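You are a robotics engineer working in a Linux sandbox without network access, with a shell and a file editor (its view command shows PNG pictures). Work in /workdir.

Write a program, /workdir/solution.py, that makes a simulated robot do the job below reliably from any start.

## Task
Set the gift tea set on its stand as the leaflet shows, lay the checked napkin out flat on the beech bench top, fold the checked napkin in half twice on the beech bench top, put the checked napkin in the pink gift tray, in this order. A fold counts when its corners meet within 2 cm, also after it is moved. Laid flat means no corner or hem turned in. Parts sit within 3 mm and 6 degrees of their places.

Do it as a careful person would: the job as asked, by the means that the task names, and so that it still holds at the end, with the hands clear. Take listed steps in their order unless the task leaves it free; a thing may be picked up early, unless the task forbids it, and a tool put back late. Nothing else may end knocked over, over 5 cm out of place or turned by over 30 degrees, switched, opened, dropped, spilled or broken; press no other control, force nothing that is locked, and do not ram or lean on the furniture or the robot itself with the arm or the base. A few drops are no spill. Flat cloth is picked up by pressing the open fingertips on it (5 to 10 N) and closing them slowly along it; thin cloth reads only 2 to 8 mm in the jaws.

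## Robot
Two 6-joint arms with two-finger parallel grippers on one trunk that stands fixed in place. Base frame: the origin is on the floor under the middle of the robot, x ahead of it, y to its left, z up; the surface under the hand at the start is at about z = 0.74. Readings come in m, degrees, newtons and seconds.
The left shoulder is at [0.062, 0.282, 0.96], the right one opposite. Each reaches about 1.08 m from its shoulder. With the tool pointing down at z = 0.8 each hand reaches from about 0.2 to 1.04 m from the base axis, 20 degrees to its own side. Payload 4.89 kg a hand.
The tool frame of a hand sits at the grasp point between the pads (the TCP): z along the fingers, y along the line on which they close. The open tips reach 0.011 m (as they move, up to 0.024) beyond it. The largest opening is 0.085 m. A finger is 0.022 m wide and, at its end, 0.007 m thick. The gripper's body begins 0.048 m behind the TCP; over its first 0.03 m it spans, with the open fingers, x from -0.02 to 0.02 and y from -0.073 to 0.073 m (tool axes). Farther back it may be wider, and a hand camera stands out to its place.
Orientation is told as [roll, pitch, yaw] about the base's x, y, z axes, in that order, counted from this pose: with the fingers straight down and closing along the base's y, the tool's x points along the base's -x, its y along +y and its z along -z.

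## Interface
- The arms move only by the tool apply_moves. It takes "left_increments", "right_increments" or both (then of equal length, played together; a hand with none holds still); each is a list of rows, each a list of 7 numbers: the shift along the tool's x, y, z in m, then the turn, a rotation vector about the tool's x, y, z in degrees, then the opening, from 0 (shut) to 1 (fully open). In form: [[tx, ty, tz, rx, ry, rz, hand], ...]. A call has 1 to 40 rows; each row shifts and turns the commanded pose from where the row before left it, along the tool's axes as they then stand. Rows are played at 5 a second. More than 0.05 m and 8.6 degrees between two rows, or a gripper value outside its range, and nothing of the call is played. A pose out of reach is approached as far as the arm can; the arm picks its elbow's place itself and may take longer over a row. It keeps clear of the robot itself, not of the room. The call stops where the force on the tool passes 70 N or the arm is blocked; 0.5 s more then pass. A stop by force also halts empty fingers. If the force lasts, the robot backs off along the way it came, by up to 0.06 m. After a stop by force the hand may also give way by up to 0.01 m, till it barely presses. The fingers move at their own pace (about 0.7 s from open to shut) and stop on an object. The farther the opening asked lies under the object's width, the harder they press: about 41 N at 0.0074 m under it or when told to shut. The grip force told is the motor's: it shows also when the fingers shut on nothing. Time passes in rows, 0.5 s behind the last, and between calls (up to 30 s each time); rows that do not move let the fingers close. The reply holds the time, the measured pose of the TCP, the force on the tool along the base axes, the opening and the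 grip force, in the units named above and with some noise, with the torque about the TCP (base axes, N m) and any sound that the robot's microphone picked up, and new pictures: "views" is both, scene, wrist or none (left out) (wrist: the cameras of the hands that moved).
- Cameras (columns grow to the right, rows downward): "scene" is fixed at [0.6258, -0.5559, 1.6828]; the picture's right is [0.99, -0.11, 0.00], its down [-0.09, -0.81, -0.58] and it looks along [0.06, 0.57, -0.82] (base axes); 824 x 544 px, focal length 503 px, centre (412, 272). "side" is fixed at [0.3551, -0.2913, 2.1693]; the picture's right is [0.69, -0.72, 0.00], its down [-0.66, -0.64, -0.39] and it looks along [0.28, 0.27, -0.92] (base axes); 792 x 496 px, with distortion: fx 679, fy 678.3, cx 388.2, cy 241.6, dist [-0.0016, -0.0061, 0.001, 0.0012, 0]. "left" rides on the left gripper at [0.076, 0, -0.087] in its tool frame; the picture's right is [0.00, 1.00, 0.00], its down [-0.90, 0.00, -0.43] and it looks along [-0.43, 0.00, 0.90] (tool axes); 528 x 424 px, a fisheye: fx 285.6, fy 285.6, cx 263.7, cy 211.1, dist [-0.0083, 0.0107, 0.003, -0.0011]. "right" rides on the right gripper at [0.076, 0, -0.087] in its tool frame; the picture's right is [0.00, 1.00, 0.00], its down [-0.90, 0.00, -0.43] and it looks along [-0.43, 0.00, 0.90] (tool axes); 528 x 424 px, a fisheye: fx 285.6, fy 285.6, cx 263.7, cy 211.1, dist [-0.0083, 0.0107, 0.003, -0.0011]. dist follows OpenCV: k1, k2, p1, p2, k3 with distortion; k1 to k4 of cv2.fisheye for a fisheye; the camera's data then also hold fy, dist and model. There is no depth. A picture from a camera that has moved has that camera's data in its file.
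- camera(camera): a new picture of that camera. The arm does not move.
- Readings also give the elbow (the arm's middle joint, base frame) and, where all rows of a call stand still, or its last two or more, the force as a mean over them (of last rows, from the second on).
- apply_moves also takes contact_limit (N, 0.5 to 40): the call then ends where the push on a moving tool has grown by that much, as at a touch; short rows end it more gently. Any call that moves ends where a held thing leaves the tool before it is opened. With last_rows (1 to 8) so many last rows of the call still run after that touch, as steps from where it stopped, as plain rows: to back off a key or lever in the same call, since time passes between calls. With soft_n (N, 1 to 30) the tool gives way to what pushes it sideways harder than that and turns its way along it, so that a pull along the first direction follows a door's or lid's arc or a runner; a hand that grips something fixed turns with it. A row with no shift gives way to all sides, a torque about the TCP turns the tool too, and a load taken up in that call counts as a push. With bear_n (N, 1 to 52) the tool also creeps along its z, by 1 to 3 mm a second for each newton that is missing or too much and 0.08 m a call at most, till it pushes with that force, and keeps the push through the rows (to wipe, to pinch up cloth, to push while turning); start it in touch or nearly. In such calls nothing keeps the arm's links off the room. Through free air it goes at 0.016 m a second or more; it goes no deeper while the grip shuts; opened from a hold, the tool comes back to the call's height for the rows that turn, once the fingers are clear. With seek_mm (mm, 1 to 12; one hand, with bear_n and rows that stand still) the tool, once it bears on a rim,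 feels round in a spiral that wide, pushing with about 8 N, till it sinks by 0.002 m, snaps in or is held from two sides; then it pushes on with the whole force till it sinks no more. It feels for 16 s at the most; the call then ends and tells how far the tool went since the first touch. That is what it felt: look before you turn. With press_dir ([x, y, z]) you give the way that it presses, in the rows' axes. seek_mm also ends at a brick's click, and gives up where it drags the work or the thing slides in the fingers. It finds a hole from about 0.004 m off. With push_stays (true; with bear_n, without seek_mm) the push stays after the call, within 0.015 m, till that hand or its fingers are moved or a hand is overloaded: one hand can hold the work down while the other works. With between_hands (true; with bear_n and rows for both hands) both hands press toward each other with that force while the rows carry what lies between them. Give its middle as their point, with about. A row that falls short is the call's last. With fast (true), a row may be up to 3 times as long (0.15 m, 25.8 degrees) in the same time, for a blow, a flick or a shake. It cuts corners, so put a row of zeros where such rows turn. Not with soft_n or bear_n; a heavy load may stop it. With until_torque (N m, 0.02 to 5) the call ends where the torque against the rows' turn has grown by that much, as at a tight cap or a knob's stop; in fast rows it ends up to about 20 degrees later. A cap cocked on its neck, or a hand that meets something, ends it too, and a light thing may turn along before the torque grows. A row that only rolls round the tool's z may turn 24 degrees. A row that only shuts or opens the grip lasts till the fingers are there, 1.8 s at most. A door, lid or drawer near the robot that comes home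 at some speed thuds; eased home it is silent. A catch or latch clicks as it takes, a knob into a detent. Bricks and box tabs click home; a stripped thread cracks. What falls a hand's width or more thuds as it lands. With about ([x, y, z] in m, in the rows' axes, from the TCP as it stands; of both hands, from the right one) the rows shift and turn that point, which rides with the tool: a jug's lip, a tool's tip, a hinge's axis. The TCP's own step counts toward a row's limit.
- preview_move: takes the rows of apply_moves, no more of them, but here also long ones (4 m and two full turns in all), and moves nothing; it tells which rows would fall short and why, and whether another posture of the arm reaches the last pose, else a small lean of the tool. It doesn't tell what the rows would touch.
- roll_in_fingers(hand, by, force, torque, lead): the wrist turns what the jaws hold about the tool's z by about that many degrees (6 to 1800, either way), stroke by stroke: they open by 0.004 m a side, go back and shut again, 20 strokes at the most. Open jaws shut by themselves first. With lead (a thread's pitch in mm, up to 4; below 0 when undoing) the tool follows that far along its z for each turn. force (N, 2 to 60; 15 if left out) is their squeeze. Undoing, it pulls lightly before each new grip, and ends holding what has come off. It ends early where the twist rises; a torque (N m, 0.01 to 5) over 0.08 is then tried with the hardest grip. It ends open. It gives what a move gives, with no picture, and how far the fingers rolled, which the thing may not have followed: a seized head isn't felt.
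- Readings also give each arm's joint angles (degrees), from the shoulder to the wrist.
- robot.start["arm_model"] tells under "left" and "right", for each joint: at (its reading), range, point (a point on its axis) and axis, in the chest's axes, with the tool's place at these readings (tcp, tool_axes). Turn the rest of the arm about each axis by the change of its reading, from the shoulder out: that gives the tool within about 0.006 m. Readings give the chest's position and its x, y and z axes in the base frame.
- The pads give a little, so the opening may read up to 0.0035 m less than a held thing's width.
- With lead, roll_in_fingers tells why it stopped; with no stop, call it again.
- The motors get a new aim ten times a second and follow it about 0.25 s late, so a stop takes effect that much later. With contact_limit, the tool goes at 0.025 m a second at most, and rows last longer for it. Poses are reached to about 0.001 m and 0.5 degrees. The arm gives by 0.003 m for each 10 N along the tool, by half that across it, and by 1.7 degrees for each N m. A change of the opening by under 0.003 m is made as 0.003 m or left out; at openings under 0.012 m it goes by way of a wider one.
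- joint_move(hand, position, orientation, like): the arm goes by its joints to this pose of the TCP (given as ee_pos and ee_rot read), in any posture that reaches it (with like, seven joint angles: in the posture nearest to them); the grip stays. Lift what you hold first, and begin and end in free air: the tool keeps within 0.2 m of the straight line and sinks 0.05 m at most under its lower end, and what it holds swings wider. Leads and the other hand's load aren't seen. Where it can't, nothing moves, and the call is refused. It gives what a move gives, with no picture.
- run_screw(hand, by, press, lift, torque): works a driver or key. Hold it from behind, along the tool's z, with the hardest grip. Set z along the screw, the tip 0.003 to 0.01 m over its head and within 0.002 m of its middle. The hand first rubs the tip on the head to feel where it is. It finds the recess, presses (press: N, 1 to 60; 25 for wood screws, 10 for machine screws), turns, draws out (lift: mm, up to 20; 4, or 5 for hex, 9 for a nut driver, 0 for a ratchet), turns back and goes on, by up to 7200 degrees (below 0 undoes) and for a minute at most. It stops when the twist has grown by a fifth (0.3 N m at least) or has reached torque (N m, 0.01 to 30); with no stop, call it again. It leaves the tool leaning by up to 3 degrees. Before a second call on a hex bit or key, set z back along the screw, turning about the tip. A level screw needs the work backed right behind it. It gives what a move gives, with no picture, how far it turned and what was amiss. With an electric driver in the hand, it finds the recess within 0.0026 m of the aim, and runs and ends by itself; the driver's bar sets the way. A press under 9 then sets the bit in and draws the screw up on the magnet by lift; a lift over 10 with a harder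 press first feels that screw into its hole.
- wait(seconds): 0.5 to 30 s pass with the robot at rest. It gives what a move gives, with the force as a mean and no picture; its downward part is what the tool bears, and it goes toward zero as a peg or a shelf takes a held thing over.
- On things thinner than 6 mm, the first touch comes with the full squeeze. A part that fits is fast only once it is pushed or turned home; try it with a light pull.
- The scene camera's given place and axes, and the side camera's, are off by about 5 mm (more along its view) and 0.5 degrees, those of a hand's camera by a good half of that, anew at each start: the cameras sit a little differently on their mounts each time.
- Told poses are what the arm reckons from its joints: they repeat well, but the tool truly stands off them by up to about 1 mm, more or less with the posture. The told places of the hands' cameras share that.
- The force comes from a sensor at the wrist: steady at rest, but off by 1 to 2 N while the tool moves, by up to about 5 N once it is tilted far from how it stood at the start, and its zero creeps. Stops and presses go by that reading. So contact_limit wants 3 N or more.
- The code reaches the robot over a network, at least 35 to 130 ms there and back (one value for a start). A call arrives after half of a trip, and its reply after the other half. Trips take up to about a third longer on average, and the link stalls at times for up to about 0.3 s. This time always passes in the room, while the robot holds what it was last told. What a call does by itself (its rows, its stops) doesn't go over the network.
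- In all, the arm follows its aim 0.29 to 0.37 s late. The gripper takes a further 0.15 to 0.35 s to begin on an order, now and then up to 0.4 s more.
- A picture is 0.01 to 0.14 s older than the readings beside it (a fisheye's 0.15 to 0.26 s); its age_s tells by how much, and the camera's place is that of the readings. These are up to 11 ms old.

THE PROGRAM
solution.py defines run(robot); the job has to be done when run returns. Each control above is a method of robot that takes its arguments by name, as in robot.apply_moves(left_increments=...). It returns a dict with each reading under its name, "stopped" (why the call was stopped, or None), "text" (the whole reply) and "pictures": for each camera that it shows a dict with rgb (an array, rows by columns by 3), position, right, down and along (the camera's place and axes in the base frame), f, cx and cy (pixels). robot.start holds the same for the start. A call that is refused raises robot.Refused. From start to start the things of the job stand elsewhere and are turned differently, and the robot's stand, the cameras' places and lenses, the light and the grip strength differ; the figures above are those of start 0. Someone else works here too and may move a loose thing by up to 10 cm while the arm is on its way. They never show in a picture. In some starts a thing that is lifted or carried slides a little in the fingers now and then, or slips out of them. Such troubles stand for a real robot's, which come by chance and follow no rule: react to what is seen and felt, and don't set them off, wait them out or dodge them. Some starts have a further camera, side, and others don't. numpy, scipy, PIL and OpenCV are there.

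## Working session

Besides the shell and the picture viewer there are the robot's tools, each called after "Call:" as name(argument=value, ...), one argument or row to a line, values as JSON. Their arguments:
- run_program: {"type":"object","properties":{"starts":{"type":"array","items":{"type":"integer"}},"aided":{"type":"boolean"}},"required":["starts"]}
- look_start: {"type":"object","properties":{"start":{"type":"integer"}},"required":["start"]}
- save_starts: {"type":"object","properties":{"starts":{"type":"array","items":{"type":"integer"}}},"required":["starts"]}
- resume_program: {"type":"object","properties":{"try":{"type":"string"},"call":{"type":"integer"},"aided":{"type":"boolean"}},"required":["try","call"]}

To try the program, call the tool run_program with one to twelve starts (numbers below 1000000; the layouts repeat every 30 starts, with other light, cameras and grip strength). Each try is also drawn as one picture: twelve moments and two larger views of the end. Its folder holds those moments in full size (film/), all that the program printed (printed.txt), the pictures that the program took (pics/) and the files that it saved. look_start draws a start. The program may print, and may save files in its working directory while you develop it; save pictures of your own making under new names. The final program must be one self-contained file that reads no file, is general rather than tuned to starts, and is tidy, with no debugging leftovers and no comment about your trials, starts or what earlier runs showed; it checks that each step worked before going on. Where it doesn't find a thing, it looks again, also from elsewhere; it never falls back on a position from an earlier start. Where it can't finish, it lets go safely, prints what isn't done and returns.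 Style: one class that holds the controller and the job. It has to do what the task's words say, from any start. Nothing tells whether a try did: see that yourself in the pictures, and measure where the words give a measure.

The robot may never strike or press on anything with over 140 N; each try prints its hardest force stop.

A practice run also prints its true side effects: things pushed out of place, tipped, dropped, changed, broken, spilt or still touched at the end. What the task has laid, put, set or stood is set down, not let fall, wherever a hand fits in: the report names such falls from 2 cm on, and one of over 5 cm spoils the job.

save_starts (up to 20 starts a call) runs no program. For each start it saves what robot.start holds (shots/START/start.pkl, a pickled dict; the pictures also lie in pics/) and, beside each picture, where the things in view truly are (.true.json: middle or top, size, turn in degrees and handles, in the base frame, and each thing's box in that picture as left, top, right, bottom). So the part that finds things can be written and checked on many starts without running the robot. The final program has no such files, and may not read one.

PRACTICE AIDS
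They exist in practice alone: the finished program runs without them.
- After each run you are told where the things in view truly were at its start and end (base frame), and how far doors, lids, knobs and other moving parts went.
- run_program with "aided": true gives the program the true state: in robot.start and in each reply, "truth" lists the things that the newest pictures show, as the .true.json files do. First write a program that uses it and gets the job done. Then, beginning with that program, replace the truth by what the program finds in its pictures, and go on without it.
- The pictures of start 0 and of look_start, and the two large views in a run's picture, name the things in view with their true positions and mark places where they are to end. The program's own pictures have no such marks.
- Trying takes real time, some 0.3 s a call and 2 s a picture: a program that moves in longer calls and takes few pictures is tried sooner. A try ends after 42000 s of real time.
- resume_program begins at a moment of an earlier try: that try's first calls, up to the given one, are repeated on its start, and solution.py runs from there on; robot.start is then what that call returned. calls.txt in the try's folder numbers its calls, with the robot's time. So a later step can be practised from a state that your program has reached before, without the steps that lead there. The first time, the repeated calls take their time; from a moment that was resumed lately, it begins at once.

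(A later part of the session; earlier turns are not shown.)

```bash
cd /workdir && for s in 1 4 6 9 14 25 11 16; do echo "== $s"; grep -E "REL|TROUBLE|^.{0,12}(folded|close|plan|depth|in tray) " runs/068_start$s/log.txt | cut -c1-210 | tail -32; done | cut -c1-200 | head -230
```

```text
== 1
82.3 #33 TROUBLE a move was stopped: stopped in row 10 (right hand): the held thing left the tool; the commanded pose is now the measured one
364.2 #142 TROUBLE no second corner is in reach
622.2 #243 close [[ 0.7876  0.0565  0.742 ] [ 0.499   0.0559  0.742 ] [ 0.4989 -0.2385  0.742 ] [ 0.7915 -0.2376  0.742 ]] [0.0052 0.0098 0.0069 0.0058] [0.2887 0.2944 0.2926 0.2941]
622.2 #245 plan 0 [('right', 0, 45), ('left', 0, 45)]
659.2 #257 folded (([0.2979, 0.1453, 0.2952, 0.1478]), ([0.0027, 0.0031, 0.0102, 0.0066]), ([0.0016, 0.0016, 0.0016, 0.0016]))
706.3 #275 folded (([0.2961, 0.1463, 0.2943, 0.1486]), ([0.0038, 0.0017, 0.014 , 0.0085]), ([0.0057, 0.0057, 0.0057, 0.0057]))
730.9 #285 folded (([0.2632, 0.1471, 0.263 , 0.1473]), ([0.0005, 0.0017, 0.0116, 0.0041]), ([0.0025, 0.0025, 0.0025, 0.0025]))
730.9 #285 depth 0.016609444100986748 0.2951951074394057 [-0.0011  1.     -0.    ]
730.9 #286 REL before -9,5,7 -288,7,-5 -284,5,-11 -6,9,5 max 7 top 10
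748.3 #291 REL arc -10,4,6 -3,9,11 -8,8,16 -7,8,5 max 11 top 24
751.9 #293 REL released2 -10,4,6 -3,7,10 -7,6,17 -7,8,5 max 12 top 17
755.3 #295 folded (([0.1504, 0.1457, 0.1458, 0.1516]), ([0.0028, 0.0037, 0.0076, 0.0017]), ([0.0008, 0.0008, 0.0008, 0.0008]))
766.4 #300 REL smoothed -9,3,5 -3,4,8 -6,2,15 -7,7,4 max 12 top 15
774.1 #304 folded (([0.1502, 0.1445, 0.1474, 0.1524]), ([0.0035, 0.0026, 0.0042, 0.0017]), ([0.001, 0.001, 0.001, 0.001]))
790.1 #310 folded (([0.1114, 0.1437, 0.1083, 0.1517]), ([0.0015, 0.0038, 0.0026, 0.0013]), ([0.0008, 0.0008, 0.0008, 0.0008]))
790.1 #310 depth 0.023990436410357724 0.1487787013365918 [0.0126 0.9999 0.    ]
790.1 #311 REL slid -5,1,5 1,2,9 -3,0,16 -2,5,4 max 13 top 16
838.5 #327 REL arc 119,244,13 123,241,16 119,243,22 121,250,9 max 15 top 32
842.2 #329 REL loaded 0,0,13 1,-2,16 -1,-2,23 0,4,10 max 15 top 23
845.4 #331 folded (([0.1502, 0.1454, 0.1489, 0.1507]), ([0.0014, 0.0004, 0.0047, 0.0027]), ([0.001, 0.001, 0.001, 0.001]))
856.2 #336 REL stroked 118,245,10 121,241,13 118,242,20 119,249,8 max 14 top 20
869.6 #344 folded (([0.147 , 0.149 , 0.1465, 0.1534]), ([0.0012, 0.0004, 0.0034, 0.0014]), ([0.0006, 0.0006, 0.0006, 0.0006]))
872.8 #346 folded (([0.15  , 0.1461, 0.149 , 0.1498]), ([0.0015, 0.0002, 0.0037, 0.002 ]), ([0.001, 0.001, 0.001, 0.001]))
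883.7 #351 REL bent 114,249,9 116,247,11 114,249,19 117,254,7 max 13 top 19
889.4 #355 in tray 0.08535973277565234
910.1 #366 REL end -1,0,9 0,-2,11 -1,0,20 2,2,7 max 14 top 20
== 4
215.4 #98 close [[ 0.753   0.0202  0.742 ] [ 0.4574  0.0118  0.742 ] [ 0.4658 -0.2839  0.742 ] [ 0.7581 -0.2746  0.742 ]] [0.0102 0.0086 0.0081 0.016 ] [0.2957 0.2958 0.2925 0.2948]
243.5 #113 close [[ 0.7528  0.0204  0.742 ] [ 0.4576  0.0119  0.742 ] [ 0.4663 -0.2838  0.742 ] [ 0.7595 -0.2747  0.742 ]] [0.0099 0.0085 0.0081 0.0096] [0.2953 0.2958 0.2933 0.2952]
243.5 #115 plan 15 [('right', 0, 47), ('left', 0, 45)]
279.1 #127 folded (([0.2946, 0.1495, 0.296 , 0.1478]), ([0.0029, 0.0023, 0.0078, 0.01  ]), ([0.0014, 0.0014, 0.0014, 0.0014]))
319.4 #143 folded (([0.297 , 0.1486, 0.2947, 0.1468]), ([0.0021, 0.002 , 0.0102, 0.0085]), ([0.003, 0.003, 0.003, 0.003]))
339.1 #153 folded (([0.2649, 0.1486, 0.2645, 0.1462]), ([0.0006, 0.0021, 0.0098, 0.002 ]), ([0.001, 0.001, 0.001, 0.001]))
339.1 #153 depth 0.01601787023819512 0.2958322031215768 [0.0048 1.     0.    ]
339.1 #154 REL before -7,9,12 -289,3,0 -290,5,-1 -7,8,6 max 6 top 12
356.0 #159 REL arc -6,6,8 -1,11,9 -8,11,8 -8,7,3 max 10 top 25
359.4 #161 REL released2 -5,5,4 -1,5,6 -5,7,6 -7,7,1 max 8 top 20
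362.5 #163 folded (([0.15  , 0.1483, 0.1461, 0.1482]), ([0.0012, 0.004 , 0.0085, 0.0018]), ([0.0008, 0.0008, 0.0008, 0.0008]))
372.9 #168 REL smoothed -5,5,3 -1,4,5 -4,5,5 -7,7,1 max 8 top 20
380.1 #172 folded (([0.1505, 0.1468, 0.1464, 0.1494]), ([0.0025, 0.0034, 0.0075, 0.0017]), ([0.001, 0.001, 0.001, 0.001]))
395.4 #178 folded (([0.11  , 0.1486, 0.11  , 0.1471]), ([0.0001, 0.0051, 0.0075, 0.0014]), ([0.0008, 0.0008, 0.0008, 0.0008]))
395.4 #178 depth 0.022205852510571694 0.14845584284106011 [0.0186 0.9998 0.    ]
395.4 #179 REL slid -8,4,4 -4,3,5 -7,5,6 -10,6,1 max 8 top 11
442.1 #195 REL arc 106,237,6 104,235,10 97,232,9 108,247,5 max 19 top 31
445.4 #197 REL loaded 2,0,6 0,-2,10 -6,-5,9 4,9,5 max 19 top 28
448.4 #199 folded (([0.1535, 0.1506, 0.1483, 0.1485]), ([0.0123, 0.0041, 0.011 , 0.0034]), ([0.0017, 0.0017, 0.0017, 0.0017]))
458.6 #204 REL stroked 105,237,6 104,234,10 98,232,8 107,248,5 max 19 top 28
471.2 #212 folded (([0.1425, 0.1541, 0.1492, 0.1524]), ([0.0095, 0.0036, 0.01  , 0.0044]), ([0.0019, 0.0019, 0.0019, 0.0019]))
474.1 #214 folded (([0.1531, 0.1507, 0.1489, 0.1486]), ([0.0112, 0.0047, 0.0093, 0.0042]), ([0.0019, 0.0019, 0.0019, 0.0019]))
484.2 #219 REL bent 104,238,7 99,237,8 96,235,10 107,248,5 max 18 top 27
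489.7 #223 in tray 0.08158188233318675
510.1 #234 REL end 2,0,7 -2,-2,8 -4,-5,10 3,9,5 max 18 top 26
== 6
421.4 #183 TROUBLE the left hand fell short of its place
602.8 #259 TROUBLE the napkin is not where it was seen
801.5 #348 TROUBLE a move was stopped: stopped in row 12 (left hand): the held thing left the tool; the commanded pose is now the measured one
1055.2 #457 TROUBLE the left hand fell short of its place
1176.2 #505 TROUBLE no second corner is in reach
1276.0 #547 TROUBLE the left hand fell short of its place
1436.3 #620 TROUBLE step 1 the napkin could not be laid flat
1620.3 #706 close [[ 0.6986  0.0301  0.742 ] [ 0.411   0.0234  0.742 ] [ 0.4035 -0.2683  0.742 ] [ 0.6985 -0.2652  0.742 ]] [0.012  0.0128 0.0036 0.015 ] [0.2876 0.2918 0.295  0.2952]
1661.4 #727 close [[ 0.6961  0.0314  0.742 ] [ 0.4075  0.0243  0.742 ] [ 0.4051 -0.2698  0.742 ] [ 0.6993 -0.2625  0.742 ]] [0.0111 0.0127 0.0033 0.0121] [0.2887 0.2941 0.2942 0.2939]
1661.4 #729 plan 56 [('right', 0, 43), ('left', 0, 45)]
1696.9 #741 folded (([0.2966, 0.146 , 0.296 , 0.1479]), ([0.0039, 0.0035, 0.0121, 0.0041]), ([0.0025, 0.0025, 0.0025, 0.0025]))
1736.5 #757 folded (([0.2963, 0.1469, 0.2927, 0.1459]), ([0.0042, 0.0013, 0.0099, 0.0064]), ([0.0025, 0.0025, 0.0025, 0.0025]))
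1757.5 #767 folded (([0.2622, 0.1474, 0.2626, 0.1454]), ([0.0018, 0.0009, 0.0104, 0.0002]), ([0.0027, 0.0027, 0.0027, 0.0027]))
1757.5 #767 depth 0.01681619772563081 0.29450124749023915 [-0.0105  0.9999 -0.    ]
1757.5 #768 REL before -6,9,11 -23,15,1 -290,5,-2 -287,13,8 max 20 top 14
1774.6 #773 REL arc -7,6,6 -24,14,0 -5,4,11 -10,19,3 max 23 top 29
1778.0 #775 REL released2 -6,5,5 -24,14,0 -6,3,7 -10,18,2 max 21 top 18
1781.3 #777 folded (([0.1504, 0.1524, 0.1492, 0.1472]), ([0.0023, 0.0043, 0.0114, 0.0035]), ([0.0014, 0.0014, 0.0014, 0.0014]))
1791.8 #782 REL smoothed -6,4,4 -24,14,0 -6,0,4 -16,16,3 max 22 top 18
1799.1 #786 folded (([0.1506, 0.1529, 0.1495, 0.1474]), ([0.0028, 0.0033, 0.0106, 0.0034]), ([0.0011, 0.0011, 0.0011, 0.0011]))
1814.4 #792 folded (([0.1084, 0.1518, 0.1146, 0.1503]), ([0.0006, 0.0033, 0.0096, 0.0021]), ([0.0017, 0.0017, 0.0017, 0.0017]))
1814.4 #792 depth 0.022452352956373656 0.15004229543537748 [0.0264 0.9997 0.    ]
1814.4 #793 REL slid -5,8,4 -23,17,0 -5,3,4 -16,20,3 max 23 top 19
1860.1 #809 REL arc 103,242,7 82,257,5 99,238,6 91,254,8 max 26 top 32
1863.6 #811 REL loaded 9,-6,7 -11,9,5 5,-9,6 -2,6,8 max 26 top 25
1866.6 #813 folded (([0.1492, 0.1531, 0.1518, 0.1456]), ([0.001 , 0.0038, 0.0138, 0.0029]), ([0.0011, 0.0011, 0.0011, 0.0011]))
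1876.9 #818 REL stroked 130,217,8 108,231,5 126,212,6 118,228,7 max 27 top 25
1889.6 #826 folded (([0.1458, 0.1596, 0.1501, 0.1486]), ([0.0004, 0.0044, 0.0139, 0.0028]), ([0.0016, 0.0016, 0.0016, 0.0016]))
1892.8 #828 folded (([0.1488, 0.1556, 0.1528, 0.1469]), ([0.0006, 0.0046, 0.0133, 0.0023]), ([0.0018, 0.0018, 0.0018, 0.0018]))
1903.1 #833 REL bent 129,219,6 109,231,5 124,215,7 117,229,7 max 23 top 25
1908.4 #837 in tray 0.09851577293842283
1929.0 #848 REL end 7,-6,7 -9,10,5 2,-10,7 -1,6,7 max 23 top 25
== 9
152.3 #71 close [[ 0.6906 -0.0325  0.742 ] [ 0.3983 -0.0432  0.742 ] [ 0.4111 -0.3325  0.742 ] [ 0.7029 -0.3307  0.742 ]] [0.0156 0.0007 0.0012 0.015 ] [0.2925 0.2896 0.2918 0.2985]
194.3 #92 close [[ 0.6921 -0.0323  0.742 ] [ 0.3988 -0.0435  0.742 ] [ 0.4111 -0.333   0.742 ] [ 0.7036 -0.3308  0.742 ]] [0.0161 0.0002 0.002  0.0153] [0.2935 0.2898 0.2926 0.2987]
221.1 #107 close [[ 0.7083 -0.0197  0.742 ] [ 0.4119 -0.0303  0.742 ] [ 0.4241 -0.3174  0.742 ] [ 0.7157 -0.3194  0.742 ]] [0.0151 0.0005 0.0005 0.0139] [0.2965 0.2874 0.2916 0.2998]
221.1 #109 plan 45 [('right', 0, 52), ('left', 0, 47)]
253.8 #121 folded (([0.3001, 0.149 , 0.2932, 0.1602]), ([0.0045, 0.0003, 0.0169, 0.0099]), ([0.0016, 0.0016, 0.0016, 0.0016]))
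285.2 #135 folded (([0.3018, 0.15  , 0.292 , 0.1593]), ([0.0034, 0.003 , 0.0113, 0.0091]), ([0.0017, 0.0017, 0.0017, 0.0017]))
308.3 #145 folded (([0.2661, 0.1511, 0.2627, 0.1577]), ([0.0006, 0.0029, 0.0111, 0.0015]), ([0.0017, 0.0017, 0.0017, 0.0017]))
308.3 #145 depth 0.01713443284844901 0.29688749376118184 [-0.0002  1.      0.    ]
308.3 #146 REL before -1,19,1 -291,17,0 -286,-4,7 -7,10,9 max 24 top 15
325.6 #151 REL arc -2,18,1 -15,29,30 -2,22,2 -7,9,9 max 34 top 30
328.9 #153 REL released2 -2,18,1 0,25,15 -2,22,2 -6,8,8 max 19 top 29
332.1 #155 folded (([0.1379, 0.1456, 0.1507, 0.1669]), ([0.0078, 0.0008, 0.0139, 0.0067]), ([0.0029, 0.0029, 0.0029, 0.0029]))
342.5 #160 REL smoothed 22,-1,1 30,-1,5 29,-16,1 22,-17,3 max 18 top 28
349.7 #164 folded (([0.1487, 0.1556, 0.1465, 0.1591]), ([0.0036, 0.0117, 0.0067, 0.0043]), ([0.0016, 0.0016, 0.0016, 0.0016]))
365.2 #170 folded (([0.11  , 0.1563, 0.1046, 0.1567]), ([0.0003, 0.0113, 0.0054, 0.0015]), ([0.0012, 0.0012, 0.0012, 0.0012]))
365.2 #170 depth 0.024764432201106537 0.14757920706430322 [0.027  0.9996 0.    ]
365.2 #171 REL slid -3,22,1 3,22,5 0,7,1 -5,6,3 max 18 top 23
412.5 #187 REL arc 111,253,5 118,258,13 111,237,11 103,245,15 max 21 top 35
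415.9 #189 REL loaded 0,4,6 7,9,13 0,-10,11 -7,-3,15 max 21 top 32
418.8 #191 folded (([0.1476, 0.153 , 0.1494, 0.1605]), ([0.0089, 0.0016, 0.0073, 0.0043]), ([0.0018, 0.0018, 0.0018, 0.0018]))
429.0 #196 REL stroked 111,253,5 120,257,9 114,237,8 109,240,8 max 21 top 32
441.6 #204 folded (([0.1436, 0.1582, 0.1475, 0.1633]), ([0.0085, 0.0006, 0.0069, 0.0026]), ([0.0015, 0.0015, 0.0015, 0.0015]))
444.6 #206 folded (([0.1472, 0.1538, 0.1502, 0.1592]), ([0.0086, 0.0023, 0.0071, 0.0035]), ([0.0015, 0.0015, 0.0015, 0.0015]))
454.7 #211 REL bent 111,254,5 120,257,8 112,238,7 109,241,7 max 19 top 32
460.2 #215 in tray 0.09126247646925711
480.1 #226 REL end -1,7,5 7,7,8 -1,-8,7 -4,-5,7 max 18 top 32
== 14
47.0 #24 TROUBLE a pinch came up empty
189.5 #90 close [[ 0.3841  0.1665  0.742 ] [ 0.3773 -0.1243  0.742 ] [ 0.6712 -0.1402  0.742 ] [ 0.6789  0.155   0.742 ]] [0.0003 0.0016 0.0091 0.0076] [0.2909 0.2943 0.2953 0.2951]
189.5 #92 plan 80 [('right', 0, 52), ('left', 0, 20)]
210.0 #99 TROUBLE step 1 the right hand fell short of its place
508.9 #233 TROUBLE no second corner is in reach
625.6 #280 TROUBLE no second corner is in reach
813.4 #363 close [[ 0.6844  0.1305  0.742 ] [ 0.3925  0.1061  0.742 ] [ 0.4054 -0.1842  0.742 ] [ 0.699  -0.168   0.742 ]] [0.0113 0.0059 0.0015 0.0152] [0.293  0.2906 0.2941 0.2989]
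854.1 #382 close [[ 0.6836  0.1277  0.742 ] [ 0.3927  0.1036  0.742 ] [ 0.4073 -0.1879  0.742 ] [ 0.7027 -0.1696  0.742 ]] [0.0118 0.0071 0.0017 0.0133] [0.2919 0.2919 0.296  0.298 ]
854.1 #384 plan 45 [('right', 0, 52), ('left', 0, 47)]
887.5 #396 folded (([0.2986, 0.1452, 0.2965, 0.1524]), ([0.0013, 0.0006, 0.008 , 0.0128]), ([0.0014, 0.0014, 0.0014, 0.0014]))
926.9 #413 folded (([0.2975, 0.1471, 0.2985, 0.1526]), ([0.0016, 0.0003, 0.0108, 0.0174]), ([0.0028, 0.0028, 0.0028, 0.0028]))
952.5 #424 folded (([0.2682, 0.1484, 0.263 , 0.1516]), ([0.0009, 0.002 , 0.0097, 0.001 ]), ([0.002, 0.002, 0.002, 0.002]))
952.5 #424 depth 0.017289779489700008 0.29798258595670624 [-0.0029  1.      0.    ]
952.5 #425 REL before -7,5,5 -284,3,3 -285,2,-4 -3,21,1 max 17 top 15
969.1 #430 REL arc -10,4,6 -12,12,13 -15,9,25 -5,21,1 max 28 top 32
972.5 #432 REL released2 -8,5,3 -8,14,10 -8,13,19 -4,20,1 max 20 top 29
975.6 #434 folded (([0.1497, 0.1492, 0.1455, 0.1476]), ([0.0006, 0.0017, 0.0076, 0.0036]), ([0.0014, 0.0014, 0.0014, 0.0014]))
986.0 #439 REL smoothed -7,3,2 -6,11,3 -1,5,13 -3,18,1 max 18 top 28
993.2 #443 folded (([0.1454, 0.1518, 0.1512, 0.1463]), ([0.0006, 0.    , 0.0104, 0.0031]), ([0.0027, 0.0027, 0.0027, 0.0027]))
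1008.6 #449 folded (([0.1094, 0.1508, 0.1087, 0.1483]), ([0.0002, 0.0003, 0.0109, 0.0012]), ([0.0057, 0.0057, 0.0057, 0.0057]))
1008.6 #449 depth 0.023124263599512723 0.14829067712235489 [-0.0191  0.9998 -0.    ]
1008.6 #450 REL slid -8,5,3 -8,14,3 -5,9,15 -5,21,1 max 18 top 27
1057.4 #466 REL arc 100,243,6 99,251,13 97,242,21 102,255,5 max 21 top 30
1060.7 #468 REL loaded 0,-4,6 0,3,12 -2,-5,22 2,7,5 max 22 top 23
1063.9 #470 folded (([0.1499, 0.1448, 0.1511, 0.1489]), ([0.003 , 0.0013, 0.0081, 0.0052]), ([0.0024, 0.0024, 0.0024, 0.0024]))
1074.0 #475 REL stroked 100,242,7 99,250,7 101,238,17 103,254,5 max 20 top 22
1086.5 #483 folded (([0.1471, 0.1506, 0.1503, 0.1518]), ([0.0014, 0.0014, 0.0071, 0.0046]), ([0.0013, 0.0013, 0.0013, 0.0013]))
1089.4 #485 folded (([0.1491, 0.1459, 0.1528, 0.1483]), ([0.0022, 0.0014, 0.0073, 0.0053]), ([0.0012, 0.0012, 0.0012, 0.0012]))
1099.5 #490 REL bent 99,245,6 98,252,7 98,242,17 101,256,5 max 19 top 22
1104.8 #494 in tray 0.08439537173766187
1123.2 #505 REL end 0,-3,7 -1,2,7 -1,-6,17 2,7,5 max 18 top 22
== 25
280.8 #126 close [[ 0.7549  0.1166  0.742 ] [ 0.4632  0.1026  0.742 ] [ 0.4671 -0.1895  0.742 ] [ 0.7628 -0.1803  0.742 ]] [0.011  0.0076 0.0074 0.0157] [0.292  0.2922 0.2959 0.297 ]
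322.9 #145 close [[ 0.7546  0.1159  0.742 ] [ 0.4628  0.1021  0.742 ] [ 0.4671 -0.1911  0.742 ] [ 0.7648 -0.179   0.742 ]] [0.0107 0.0076 0.0083 0.0128] [0.2921 0.2933 0.2979 0.2951]
322.9 #147 plan 15 [('right', 0, 47), ('left', 0, 45)]
356.6 #159 folded (([0.3002, 0.1468, 0.2928, 0.1484]), ([0.0047, 0.0118, 0.0104, 0.0065]), ([0.0086, 0.0086, 0.0086, 0.0086]))
392.9 #174 folded (([0.2949, 0.15  , 0.2916, 0.1467]), ([0.0023, 0.0111, 0.0107, 0.0105]), ([0.0087, 0.0087, 0.0087, 0.0087]))
418.1 #185 folded (([0.2635, 0.145 , 0.2612, 0.1493]), ([0.0021, 0.0073, 0.0105, 0.0027]), ([0.0056, 0.0056, 0.0056, 0.0056]))
418.1 #185 depth 0.015309399032414961 0.2932803045861057 [-0.0115  0.9999  0.    ]
418.1 #186 REL before -8,4,8 -3,13,1 -285,1,-4 -285,3,6 max 12 top 24
435.6 #191 REL arc -7,4,4 -4,12,1 -8,4,11 -5,5,4 max 13 top 26
439.1 #193 REL released2 -7,2,1 -4,12,1 -8,2,11 -5,3,1 max 15 top 24
442.4 #195 folded (([0.1482, 0.1481, 0.1464, 0.15  ]), ([0.0035, 0.0027, 0.01  , 0.0023]), ([0.0014, 0.0014, 0.0014, 0.0014]))
453.1 #200 REL smoothed -6,2,1 -4,12,1 -7,1,8 -4,1,1 max 13 top 24
460.6 #204 folded (([0.148 , 0.1476, 0.147 , 0.1511]), ([0.0033, 0.0028, 0.0086, 0.0029]), ([0.0009, 0.0009, 0.0009, 0.0009]))
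476.2 #210 folded (([0.108 , 0.1459, 0.1122, 0.151 ]), ([0.0015, 0.0026, 0.0087, 0.0019]), ([0.0017, 0.0017, 0.0017, 0.0017]))
476.2 #210 depth 0.021501240911735275 0.14750508452611813 [0.0123 0.9999 0.    ]
476.2 #211 REL slid -6,4,1 -4,14,1 -7,2,9 -4,3,1 max 15 top 24
522.6 #227 REL arc 114,239,5 116,250,5 107,234,15 112,236,5 max 21 top 30
526.1 #229 REL loaded 1,-1,5 4,10,5 -5,-6,15 -1,-3,5 max 22 top 27
529.2 #231 folded (([0.1555, 0.1535, 0.1472, 0.1493]), ([0.0117, 0.002 , 0.0103, 0.0018]), ([0.0026, 0.0026, 0.0026, 0.0026]))
539.7 #236 REL stroked 114,238,5 116,250,5 107,233,12 113,235,5 max 20 top 27
552.6 #244 folded (([0.1475, 0.1582, 0.1487, 0.1518]), ([0.0077, 0.0047, 0.0104, 0.0034]), ([0.0013, 0.0013, 0.0013, 0.0013]))
555.7 #246 folded (([0.1542, 0.1527, 0.1481, 0.1491]), ([0.0111, 0.0019, 0.0093, 0.002 ]), ([0.0019, 0.0019, 0.0019, 0.0019]))
566.8 #251 REL bent 113,240,5 116,251,5 107,234,11 110,238,5 max 20 top 26
572.5 #255 in tray 0.08500083147591564
593.4 #266 REL end 1,0,5 3,10,5 -4,-7,10 0,-3,5 max 20 top 26
== 11
347.8 #147 TROUBLE no second corner is in reach
623.5 #264 close [[ 0.5403  0.1353  0.742 ] [ 0.5062 -0.1511  0.742 ] [ 0.799  -0.1852  0.742 ] [ 0.8215  0.1095  0.742 ]] [0.007  0.0102 0.0117 0.0126] [0.2885 0.2948 0.2956 0.2823]
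665.1 #283 close [[ 0.5402  0.1351  0.742 ] [ 0.506  -0.151   0.742 ] [ 0.7979 -0.1854  0.742 ] [ 0.8224  0.1089  0.742 ]] [0.0063 0.0104 0.0113 0.013 ] [0.2881 0.2939 0.2953 0.2834]
665.1 #285 plan 41 [('right', 0, 45), ('left', 0, 35)]
683.0 #291 TROUBLE step 1 a pinch came up empty
796.7 #338 close [[ 0.4986  0.1386  0.742 ] [ 0.4917 -0.1551  0.742 ] [ 0.7842 -0.1593  0.742 ] [ 0.7905  0.1346  0.742 ]] [0.0089 0.0137 0.0121 0.0126] [0.2937 0.2926 0.2939 0.2919]
843.7 #360 close [[ 0.4708  0.1111  0.742 ] [ 0.4625 -0.1815  0.742 ] [ 0.7559 -0.1825  0.742 ] [ 0.7603  0.1105  0.742 ]] [0.0073 0.0173 0.0109 0.0098] [0.2927 0.2934 0.293  0.2894]
885.5 #379 close [[ 0.4711  0.1117  0.742 ] [ 0.4599 -0.1827  0.742 ] [ 0.756  -0.1824  0.742 ] [ 0.759   0.1091  0.742 ]] [0.0076 0.0179 0.0105 0.0096] [0.2946 0.2961 0.2915 0.2878]
927.3 #398 close [[ 0.4706  0.1112  0.742 ] [ 0.4601 -0.184   0.742 ] [ 0.7557 -0.1822  0.742 ] [ 0.7589  0.1088  0.742 ]] [0.0074 0.0128 0.01   0.0095] [0.2954 0.2956 0.2911 0.2883]
927.3 #400 plan 15 [('right', 0, 47), ('left', 0, 45)]
961.0 #412 folded (([0.2949, 0.1436, 0.296 , 0.1481]), ([0.0037, 0.0032, 0.0125, 0.01  ]), ([0.0023, 0.0023, 0.0023, 0.0023]))
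998.0 #427 folded (([0.2993, 0.1437, 0.2897, 0.1527]), ([0.0035, 0.0026, 0.0104, 0.0149]), ([0.0063, 0.0063, 0.0063, 0.0063]))
1024.4 #438 folded (([0.2645, 0.1421, 0.2623, 0.1481]), ([0.0017, 0.0018, 0.0108, 0.0033]), ([0.0014, 0.0014, 0.0014, 0.0014]))
1024.4 #438 depth 0.01588719663354793 0.29449969932585895 [0.0032 1.     0.    ]
1024.4 #439 REL before -284,0,11 -285,0,-3 -10,0,1 -6,11,3 max 14 top 12
1041.3 #444 REL arc -6,7,4 -10,3,14 -10,0,1 -2,11,1 max 17 top 28
1044.9 #446 REL released2 -6,5,3 -11,1,15 -10,0,1 -5,10,1 max 18 top 21
1048.2 #448 folded (([0.1479, 0.142 , 0.1486, 0.1532]), ([0.0048, 0.0002, 0.0097, 0.0034]), ([0.0013, 0.0013, 0.0013, 0.0013]))
1058.8 #453 REL smoothed 18,-18,1 11,-22,10 11,-19,1 21,-13,1 max 16 top 20
1066.2 #457 folded (([0.1486, 0.1454, 0.149 , 0.1525]), ([0.0038, 0.0002, 0.0083, 0.0031]), ([0.001, 0.001, 0.001, 0.001]))
1082.2 #463 folded (([0.1106, 0.1443, 0.1112, 0.151 ]), ([0.0007, 0.0007, 0.0074, 0.0006]), ([0.0009, 0.0009, 0.0009, 0.0009]))
1082.2 #463 depth 0.022774991306782677 0.1487548965749401 [0.0002 1.     0.    ]
1082.2 #464 REL slid -6,5,1 -13,1,10 -13,3,1 -2,9,1 max 16 top 21
1129.3 #480 REL arc 110,243,6 105,244,16 104,241,5 113,248,5 max 14 top 34
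1132.8 #482 REL loaded 1,-1,5 -2,0,17 -3,-2,5 5,3,5 max 15 top 26
1135.9 #484 folded (([0.1461, 0.1471, 0.1492, 0.1509]), ([0.0035, 0.002 , 0.0088, 0.0035]), ([0.001, 0.001, 0.001, 0.001]))
1146.4 #489 REL stroked 120,232,5 118,229,14 114,231,5 124,236,5 max 13 top 25
1159.6 #497 folded (([0.1467, 0.1506, 0.1464, 0.1554]), ([0.0043, 0.0006, 0.0075, 0.001 ]), ([0.0013, 0.0013, 0.0013, 0.0013]))
1162.9 #499 folded (([0.1468, 0.1459, 0.1491, 0.152 ]), ([0.0035, 0.0007, 0.0069, 0.0036]), ([0.0012, 0.0012, 0.0012, 0.0012]))
1173.3 #504 REL bent 126,225,5 126,220,11 120,225,5 129,230,5 max 12 top 24
1178.8 #508 in tray 0.10137582073500875
1198.7 #519 REL end 1,0,5 1,-4,12 -4,-2,5 1,5,5 max 12 top 24
== 16
545.8 #241 TROUBLE step 2 the napkin's edges do not meet
551.7 #244 folded (([0.3027, 0.1332, 0.2891, 0.1326]), ([0.0043, 0.0021, 0.0059, 0.0073]), ([0.0026, 0.0026, 0.0026, 0.0026]))
592.1 #260 folded (([0.3049, 0.1348, 0.2886, 0.1301]), ([0.0057, 0.0035, 0.006 , 0.0036]), ([0.0021, 0.0021, 0.0021, 0.0021]))
592.1 #260 TROUBLE step 2 the napkin's edges do not meet
763.9 #338 close [[ 0.65    0.1292  0.742 ] [ 0.3558  0.125   0.742 ] [ 0.3554 -0.1676  0.742 ] [ 0.6511 -0.1678  0.742 ]] [0.0092 0.0085 0.0066 0.0144] [0.2942 0.2926 0.2957 0.2971]
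794.5 #355 close [[ 0.6637  0.1142  0.742 ] [ 0.3702  0.1085  0.742 ] [ 0.3713 -0.1844  0.742 ] [ 0.6669 -0.1831  0.742 ]] [0.0094 0.0083 0.0071 0.0086] [0.2936 0.2929 0.2956 0.2973]
794.5 #357 plan 86 [('right', 0, 43), ('left', 0, 52)]
819.1 #364 TROUBLE step 1 the right hand fell short of its place
1031.3 #461 close [[ 0.6381  0.1351  0.742 ] [ 0.346   0.1239  0.742 ] [ 0.3512 -0.1702  0.742 ] [ 0.6481 -0.1603  0.742 ]] [0.0093 0.0058 0.0068 0.0087] [0.2923 0.2941 0.297  0.2957]
1031.3 #463 plan 106 [('right', 0, 43), ('left', 0, 20)]
1061.4 #475 folded (([0.2976, 0.1473, 0.2941, 0.1494]), ([0.0045, 0.0027, 0.0078, 0.0079]), ([0.002, 0.002, 0.002, 0.002]))
1097.0 #490 folded (([0.299 , 0.1478, 0.2925, 0.1483]), ([0.0036, 0.0023, 0.009 , 0.0098]), ([0.0022, 0.0022, 0.0022, 0.0022]))
1123.0 #501 folded (([0.2663, 0.1472, 0.2593, 0.148 ]), ([0.0008, 0.0026, 0.0082, 0.0002]), ([0.0017, 0.0017, 0.0017, 0.0017]))
1123.0 #501 depth 0.018032373615253394 0.295751093004302 [-0.0093  1.      0.    ]
1123.0 #502 REL before -4,7,13 -281,0,-3 -285,-6,-5 -5,9,1 max 12 top 13
1140.2 #507 REL arc -4,4,8 -7,14,14 -7,3,15 -4,8,1 max 15 top 24
1143.6 #509 REL released2 -3,4,5 -5,12,12 -4,3,13 -4,8,1 max 13 top 17
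1146.8 #511 folded (([0.1481, 0.1483, 0.1476, 0.1496]), ([0.0016, 0.0027, 0.0088, 0.0036]), ([0.001, 0.001, 0.001, 0.001]))
1157.3 #516 REL smoothed -2,4,5 0,5,8 -2,1,7 -4,8,1 max 10 top 14
1164.5 #520 folded (([0.1482, 0.1501, 0.1475, 0.1479]), ([0.0018, 0.0028, 0.0063, 0.0028]), ([0.0012, 0.0012, 0.0012, 0.0012]))
1179.8 #526 folded (([0.1098, 0.1485, 0.1115, 0.15  ]), ([0.0004, 0.0034, 0.0045, 0.0023]), ([0.0009, 0.0009, 0.0009, 0.0009]))
1179.8 #526 depth 0.02117788379631866 0.14784233253662182 [0.0329 0.9995 0.    ]
1179.8 #527 REL slid -2,4,5 0,6,8 -2,1,7 -3,9,1 max 10 top 12
1226.4 #543 REL arc 115,236,10 115,234,13 114,232,12 117,240,5 max 11 top 30
1229.8 #545 REL loaded 0,0,10 0,0,13 -1,-3,13 0,4,5 max 11 top 18
```

```bash
cd /workdir && grep -nE "TROUBLE|stop|STOP|REL" runs/068_start27/log.txt | cut -c1-220 | head -30; cat src/b_motion.py
```

```text
70:352.6 #166 REL before -3,0,1 -8,9,8 -286,-1,4 -287,9,-5 max 14 top 15
74:370.1 #171 REL arc -3,0,1 -8,7,7 -4,5,5 -6,13,17 max 21 top 35
76:373.5 #173 REL released2 -3,0,1 -8,8,8 -6,3,5 -6,12,16 max 19 top 24
80:387.4 #180 REL smoothed -1,-1,1 -1,0,2 1,-3,2 3,1,5 max 7 top 21
88:410.1 #191 REL slid -4,5,1 -5,7,2 -1,3,2 -1,7,5 max 6 top 21
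95:456.2 #207 REL arc 106,231,5 109,239,9 111,234,9 111,242,13 max 14 top 33
97:459.7 #209 REL loaded -3,-5,5 0,1,9 1,-2,9 1,5,13 max 15 top 30
101:473.3 #216 REL stroked 104,230,5 108,237,6 109,233,6 110,239,10 max 12 top 26
109:496.8 #229 TROUBLE step 3 a move was stopped: stopped in row 6 (right hand): the force on the tool passed its limit at 106 N (the readings are from after the stop); the commanded pose is now the measured one
112:501.9 #232 TROUBLE step 3 the napkin's edges do not meet
120:531.8 #246 TROUBLE the napkin is not where it was seen
129:547.8 #257 TROUBLE the napkin is not where it was seen
134:556.7 #261 TROUBLE the napkin is not where it was seen
157:658.1 #303 TROUBLE the napkin is not where it was seen
162:669.1 #307 TROUBLE the napkin is not where it was seen
172:694.8 #321 TROUBLE the napkin is not where it was seen
177:701.5 #325 TROUBLE the napkin is not where it was seen
185:729.5 #335 TROUBLE no second corner is in reach
190:748.3 #342 TROUBLE the napkin is not where it was seen
195:754.7 #346 TROUBLE the napkin is not where it was seen
200:762.0 #350 TROUBLE the napkin is not where it was seen
205:771.5 #354 TROUBLE the napkin is not where it was seen
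210:781.3 #358 TROUBLE the napkin is not where it was seen
215:787.7 #362 TROUBLE the napkin is not where it was seen
220:793.7 #366 TROUBLE the napkin is not where it was seen
225:799.7 #370 TROUBLE the napkin is not where it was seen
230:806.8 #374 TROUBLE the napkin is not where it was seen
235:815.6 #378 TROUBLE the napkin is not where it was seen
240:821.8 #382 TROUBLE the napkin is not where it was seen
245:828.0 #386 TROUBLE the napkin is not where it was seen
class Trouble(Exception):
    """A step could not be done as planned."""


class TeaSetJob:
    """Controller of the two arms and the job that they do."""

    def __init__(self, robot):
        self.robot = robot
        self.reading = robot.start
        self.opening = {hand: 1.0 for hand in SIDE}
        self.mount = {hand: CAMERA for hand in SIDE}
        self.balance = {hand: np.ones(3, np.float32) for hand in SIDE}
        self.front = self.right_edge = self.leaflet = self.stand = self.board = None
        self.tray = self.tray_home = self.napkin = self.heap = self.spine = None
        self.peeling = False
        self.loose, self.placed, self.play = [], {}, PLAY

    # ------------------------------------------------------------------ motion

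    def pose(self, hand):
        turned = Rotation.from_euler("xyz", self.reading[hand + "_ee_rot"], degrees=True).as_matrix()
        return np.array(self.reading[hand + "_ee_pos"], float), turned @ np.diag([-1.0, 1.0, -1.0])

    def width(self, hand):
        return self.reading[hand + "_opening"]

    def holding(self, hand):
        return self.opening[hand] < 0.05 and self.width(hand) > 0.0007

    def force(self, hand):
        return np.array(self.reading[hand + "_contact_force"], float)

    @staticmethod
    def to(p=None, axes=None, opening=None, rows=1):
        """A waypoint; what is left out stays as it is."""
        return p, axes, opening, rows

    def move(self, ways, step=0.04, degrees=8.0, **options):
        """Plays the hands' waypoints together. True if a touch ended the move early."""
        now = {hand: (self.pose(hand), self.opening[hand]) for hand in ways}
        rows = {hand: [] for hand in ways}
        for waypoints in itertools.zip_longest(*ways.values(), fillvalue=self.to()):
            goals, count = {}, 1
            for hand, (p, axes, opening, least) in zip(ways, waypoints):
                start, was = now[hand]
                goal = (start[0] if p is None else p, start[1] if axes is None else axes)
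                goals[hand] = (goal, was if opening is None else float(np.clip(opening, 0, 1)))
                tilt, roll = turns(hand, start, goal)
                count = max(count, least, int(np.ceil(np.linalg.norm(goal[0] - start[0]) / step)),
                            int(np.ceil(np.hypot(np.degrees(np.linalg.norm(tilt)), roll) / degrees)))
            for hand, (goal, opening) in goals.items():
                poses = between(hand, now[hand][0], goal, np.linspace(0, 1, count + 1))
                for (p, axes), (p1, axes1), g in zip(poses, poses[1:], np.linspace(now[hand][1], opening, count + 1)[1:]):
                    spin = Rotation.from_matrix(axes.T @ axes1).as_rotvec(degrees=True)
                    rows[hand].append([float(v) for v in (*((p1 - p) @ axes), *spin, g)])
            now = goals
        for first in range(0, len(rows[hand]), 40):
            chunk = {hand + "_increments": rows[hand][first:first + 40] for hand in ways}
            self.reading = self.robot.apply_moves(**chunk, **options)
            for hand in ways:
                self.opening[hand] = chunk[hand + "_increments"][-1][6]
            if self.reading["stopped"]:
                if "contact_limit" in options:
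                    return True
                raise Trouble("a move was stopped: " + self.reading["stopped"])
        for hand, ((p, axes), _) in now.items():
            if not options and np.linalg.norm(self.pose(hand)[0] - p) > 0.008:
                raise Trouble(f"the {hand} hand fell short of its place")
        return False

    def go(self, hand, *waypoints, **options):
        return self.move({hand: list(waypoints)}, **options)

    def free(self, poses):
        """Whether the arms reach these poses, clear of each other, the bench and the leaflet."""
        arms = {hand: reach(hand, *poses[hand]) if hand in poses else arm(hand, *self.pose(hand)) for hand in SIDE}
        if any(arms[hand] is None for hand in poses):
            return False
        for hand in poses:
            points, radii = link_points(arms[hand][1])
            points, radii = points[:-14], radii[:-14]
            over_bench = points[:, 1] + radii + 0.03 > (self.right_edge or -1)
            if (points[:, 2] - radii < BENCH)[over_bench].any() or (self.leaflet_gap(points) < radii + 0.005).any():
                return False
        return None in arms.values() or arm_gap(arms["left"][1], arms["right"][1]) > 0.014

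    def leaflet_gap(self, points):
        """Distance of the points from the wedge that the leaning leaflet fills."""
        if self.leaflet is None:
            return np.ones(points.shape[:-1])
        foot, back, half = self.leaflet
        q = points - foot
        return np.max([0.59 * q[..., 2] - 0.81 * q @ back, np.abs(q @ np.cross(UP, back)) - half, q[..., 2] - 0.27], 0)

    def passable(self, stations):
        """Whether the way through these stations (each: hand -> pose) is free."""
        if not all(self.free(station) for station in stations[1:]):
            return False
        for a, b in zip(stations, stations[1:]):
            ways = {hand: between(hand, a[hand], b[hand], np.linspace(0, 1, 7)[1:-1]) for hand in b}
            if not all(self.free(dict(zip(ways, poses))) for poses in zip(*ways.values())):
                return False
        return True

    @staticmethod
    def aloft(pose, floor):
        """The pose, raised till all of the gripper is above the floor."""
        p, axes = pose
        lowest = p[2] + min((gripper_points(opening, 1) @ axes[2]).min() for opening in (0, 1))
        return p + max(0.0, floor - lowest) * UP, axes

    def route(self, goals, floor=BENCH + 0.1):
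        """Stations that take the hands to their goals over everything on the bench, or None."""
        start = {hand: self.pose(hand) for hand in goals}
        lifted, above = ({hand: self.aloft(poses[hand], floor) for hand in goals} for poses in (start, goals))
        rest = {hand: np.array([0.5, 0.3 * SIDE[hand], floor + 0.1]) for hand in goals}
        resting = [{hand: (rest[hand], tool(poses[hand][1][:, 0])) for hand in goals} for poses in (lifted, above)]
        for start, first in itertools.product(([lifted], [lifted, *resting]), (None, *goals)[:2 * len(goals) - 1]):
            stations = start + ([{**start[-1], first: above[first]}] if first else []) + [above, goals]
            if self.passable(stations):
                return stations
        return None

    def travel(self, goals, opening=None, floor=BENCH + 0.1):
        stations = self.route(goals, floor)
        if stations is None:
            self.park(*(OTHER[hand] for hand in goals))
            stations = self.route(goals, floor)
        if stations is None:
            raise Trouble("no free way for the arm")
        self.move({hand: [self.to(*station[hand], opening if i else None) for i, station in enumerate(stations)]
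                   + [self.to(rows=2)] for hand in goals})

    def ways_aside(self, hand):
        """A free way that takes the hand to its resting place beside the work, or None; and the plainest way there."""
        place, now = np.array([0.45, 0.47 * SIDE[hand], 1.0]), self.pose(hand)
        start = self.aloft(now, BENCH + 0.07)
        upright = tool(start[1][:, 0])
        goals = [(place, tool(side)) for side in (upright[:, 0], heading(180), heading(90 * SIDE[hand]))]
        detours = [[], [(start[0] + 0.03 * UP, upright)], [(np.array([0.6, start[0][1] + 0.1 * SIDE[hand], 0.93]), upright)]]
        ways = [[start, *detour, goal] for detour in detours for goal in goals]
        return next((way for way in ways if self.passable([{hand: pose} for pose in [now, *way]])), None), ways[4]

    def park(self, *hands):
        for hand in (hand for hand in hands if not self.holding(hand)):
            way, blind = self.ways_aside(hand)
            if np.linalg.norm(self.pose(hand)[0] - blind[-1][0]) > 0.01:
                other = None if way else self.ways_aside(OTHER[hand])[0]
                if other and not self.holding(OTHER[hand]):
                    self.go(OTHER[hand], *(self.to(*pose) for pose in other))
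                    way = self.ways_aside(hand)[0]
                try:
                    self.go(hand, *(self.to(*pose) for pose in way or blind))
                except Trouble:
                    self.swing_to(hand, blind[-1][0])

    def swing_to(self, hand, place):
        """Leaves it to the robot to find a way for the empty hand to this place."""
        try:
            self.reading = self.robot.joint_move(hand=hand, position=place.tolist(), orientation=[0, 0, 0], like=self.robot.start[hand + "_joint angles"])
        except self.robot.Refused as refusal:
            raise Trouble(f"the {hand} arm cannot get out of the way") from refusal

    def effort(self, hand, pose):
        """How far the joints have to go to this pose, in degrees."""
        a, b = arm(hand, *self.pose(hand)), arm(hand, *pose)
        return np.abs(a[0] - b[0]).max() + 0.3 * abs(b[0][5]) if a and b else 360.0

    # ------------------------------------------------------------------ pictures

    def shoot(self, hand):
        return self.develop(hand, self.robot.camera(camera=hand)["pictures"][hand])

    def develop(self, hand, raw):
        """A hand camera's picture with its calibrated place and a mask of what the gripper leaves visible."""
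        p, axes = self.pose(hand)
        picture = {"rgb": raw["rgb"] * self.balance[hand], "hand": hand, "tool": (p, axes), "dist": raw["dist"],
                   "focal": np.array([raw["f"], raw["fy"]]), "centre": np.array([raw["cx"], raw["cy"]]),
                   "position": p + axes @ self.mount[hand], "axes": np.column_stack([raw["right"], raw["down"], raw["along"]])}
        rows, columns = np.indices(raw["rgb"].shape[:2])
        seen = (np.hypot(columns - raw["cx"], rows - raw["cy"]) < 1.02 * raw["f"]).astype(np.uint8)
        sections = gripper_sections(np.clip(self.width(hand) / JAWS, 0, 1))[:-1]
        for a, b, side in ((a, b, side) for a, b in zip(sections, sections[1:]) for side in (-1, 1)):
            corners = [(x * (s[2] + 0.001), side * y, s[3] + 0.001) for s in (a, b) for x in (-1, 1)
                       for y in np.linspace(s[0] - 0.002, s[1] + 0.003, 4)]
            pixels = project(picture, p + np.array(corners) @ axes.T)
            cv2.fillConvexPoly(seen, cv2.convexHull(pixels.round().astype(np.int32)), 0)
        picture["seen"] = seen
        return picture

    def calibrate(self, pictures):
        """Finds where a camera truly sits from the edges of the open fingers in its pictures."""
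        first = pictures[0]
        p, axes = first["tool"]
        shade = np.mean([np.log(cv2.GaussianBlur(picture["rgb"][..., 0], (0, 0), 0.8) + 4) for picture in pictures], 0)
        edges = np.linspace(PAD_EDGES[:, 0], PAD_EDGES[:, 1], 12)
        points = p + np.stack([edges, edges * [1, -1, 1]]) @ axes.T
        along = np.diff(project(first, points[:, [0, -1]]), axis=1)
        across = along[..., ::-1] * [1, -1] / np.linalg.norm(along, axis=-1, keepdims=True)
        across *= np.array([[-1, 1, 1], [1, -1, -1]])[:, None, :, None]

        def dullness(millimetres):
            pixels = project({**first, "position": p + axes @ CAMERA + first["axes"] @ millimetres / 1000}, points)
            light, dark = (map_coordinates(shade, (pixels + s * across).T[::-1], order=1) for s in (1, -1))
            return -np.sqrt(np.maximum((light - dark).mean(1), 0)).sum()

        rough = min(itertools.product(range(-9, 10), range(-9, 10), range(-12, 13, 2)), key=dullness)
        fine = minimize(dullness, rough, method="Nelder-Mead", options={"initial_simplex": rough + np.eye(4, 3)})
        self.mount[first["hand"]] = CAMERA + first["axes"] @ fine.x / 1000 @ axes
        for picture in pictures:
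            picture["position"] = joined(picture["tool"], (self.mount[first["hand"]], np.eye(3)))[0]

    @staticmethod
    def viewpoint(target, distance, bearing, tilt):
        """Tool pose whose camera sees the target from that bearing, tilt degrees off the vertical."""
        side = heading(bearing)
        axes = tool(side, side, tilt - 15)
        return target - axes @ (CAMERA + distance * np.array([-0.259, 0, 0.966])), axes

    def look(self, hands, target, distance, bearings=range(0, 360, 45), tilts=(5, 15, 30)):
        """A picture of the target from the handiest of these viewpoints, or None."""
        for tilt in tilts:
            options = [(hand, self.viewpoint(target, distance, bearing, tilt)) for hand in hands for bearing in bearings]
            options = [(hand, pose) for hand, pose in options if reach(hand, *pose)]
            for hand, pose in sorted(options, key=lambda option: self.effort(*option)):
                if np.linalg.norm(level(self.pose(OTHER[hand])[0] - target)) < 0.27 or not self.route({hand: pose}):
                    self.park(OTHER[hand])
                if self.route({hand: pose}):
                    self.travel({hand: pose}, 1.0)
                    return self.shoot(hand)
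        return None

    @staticmethod
    def plan_view(pictures, low, high, cell, z=BENCH):
        """The plane at height z as seen from straight above: colours, what was seen, and the cells' places."""
        x, y = np.meshgrid(np.arange(low[0], high[0], cell), np.arange(low[1], high[1], cell), indexing="ij")
        places = np.stack([x, y, np.full_like(x, z)], -1)
        image, best = np.ones(places.shape, np.float32), np.zeros(x.shape)
        for picture in pictures:
            u, v = project(picture, places).astype(np.float32).transpose(2, 0, 1)
            rays = picture["position"] - places
            steep = rays[..., 2] / (rays ** 2).sum(-1) * cv2.remap(picture["seen"], u, v, cv2.INTER_NEAREST)
            better = steep > best
            image[better] = cv2.remap(picture["rgb"], u, v, cv2.INTER_LINEAR, borderMode=cv2.BORDER_REPLICATE)[better]
            best = np.maximum(best, steep)
        return image, best > 0, places
```

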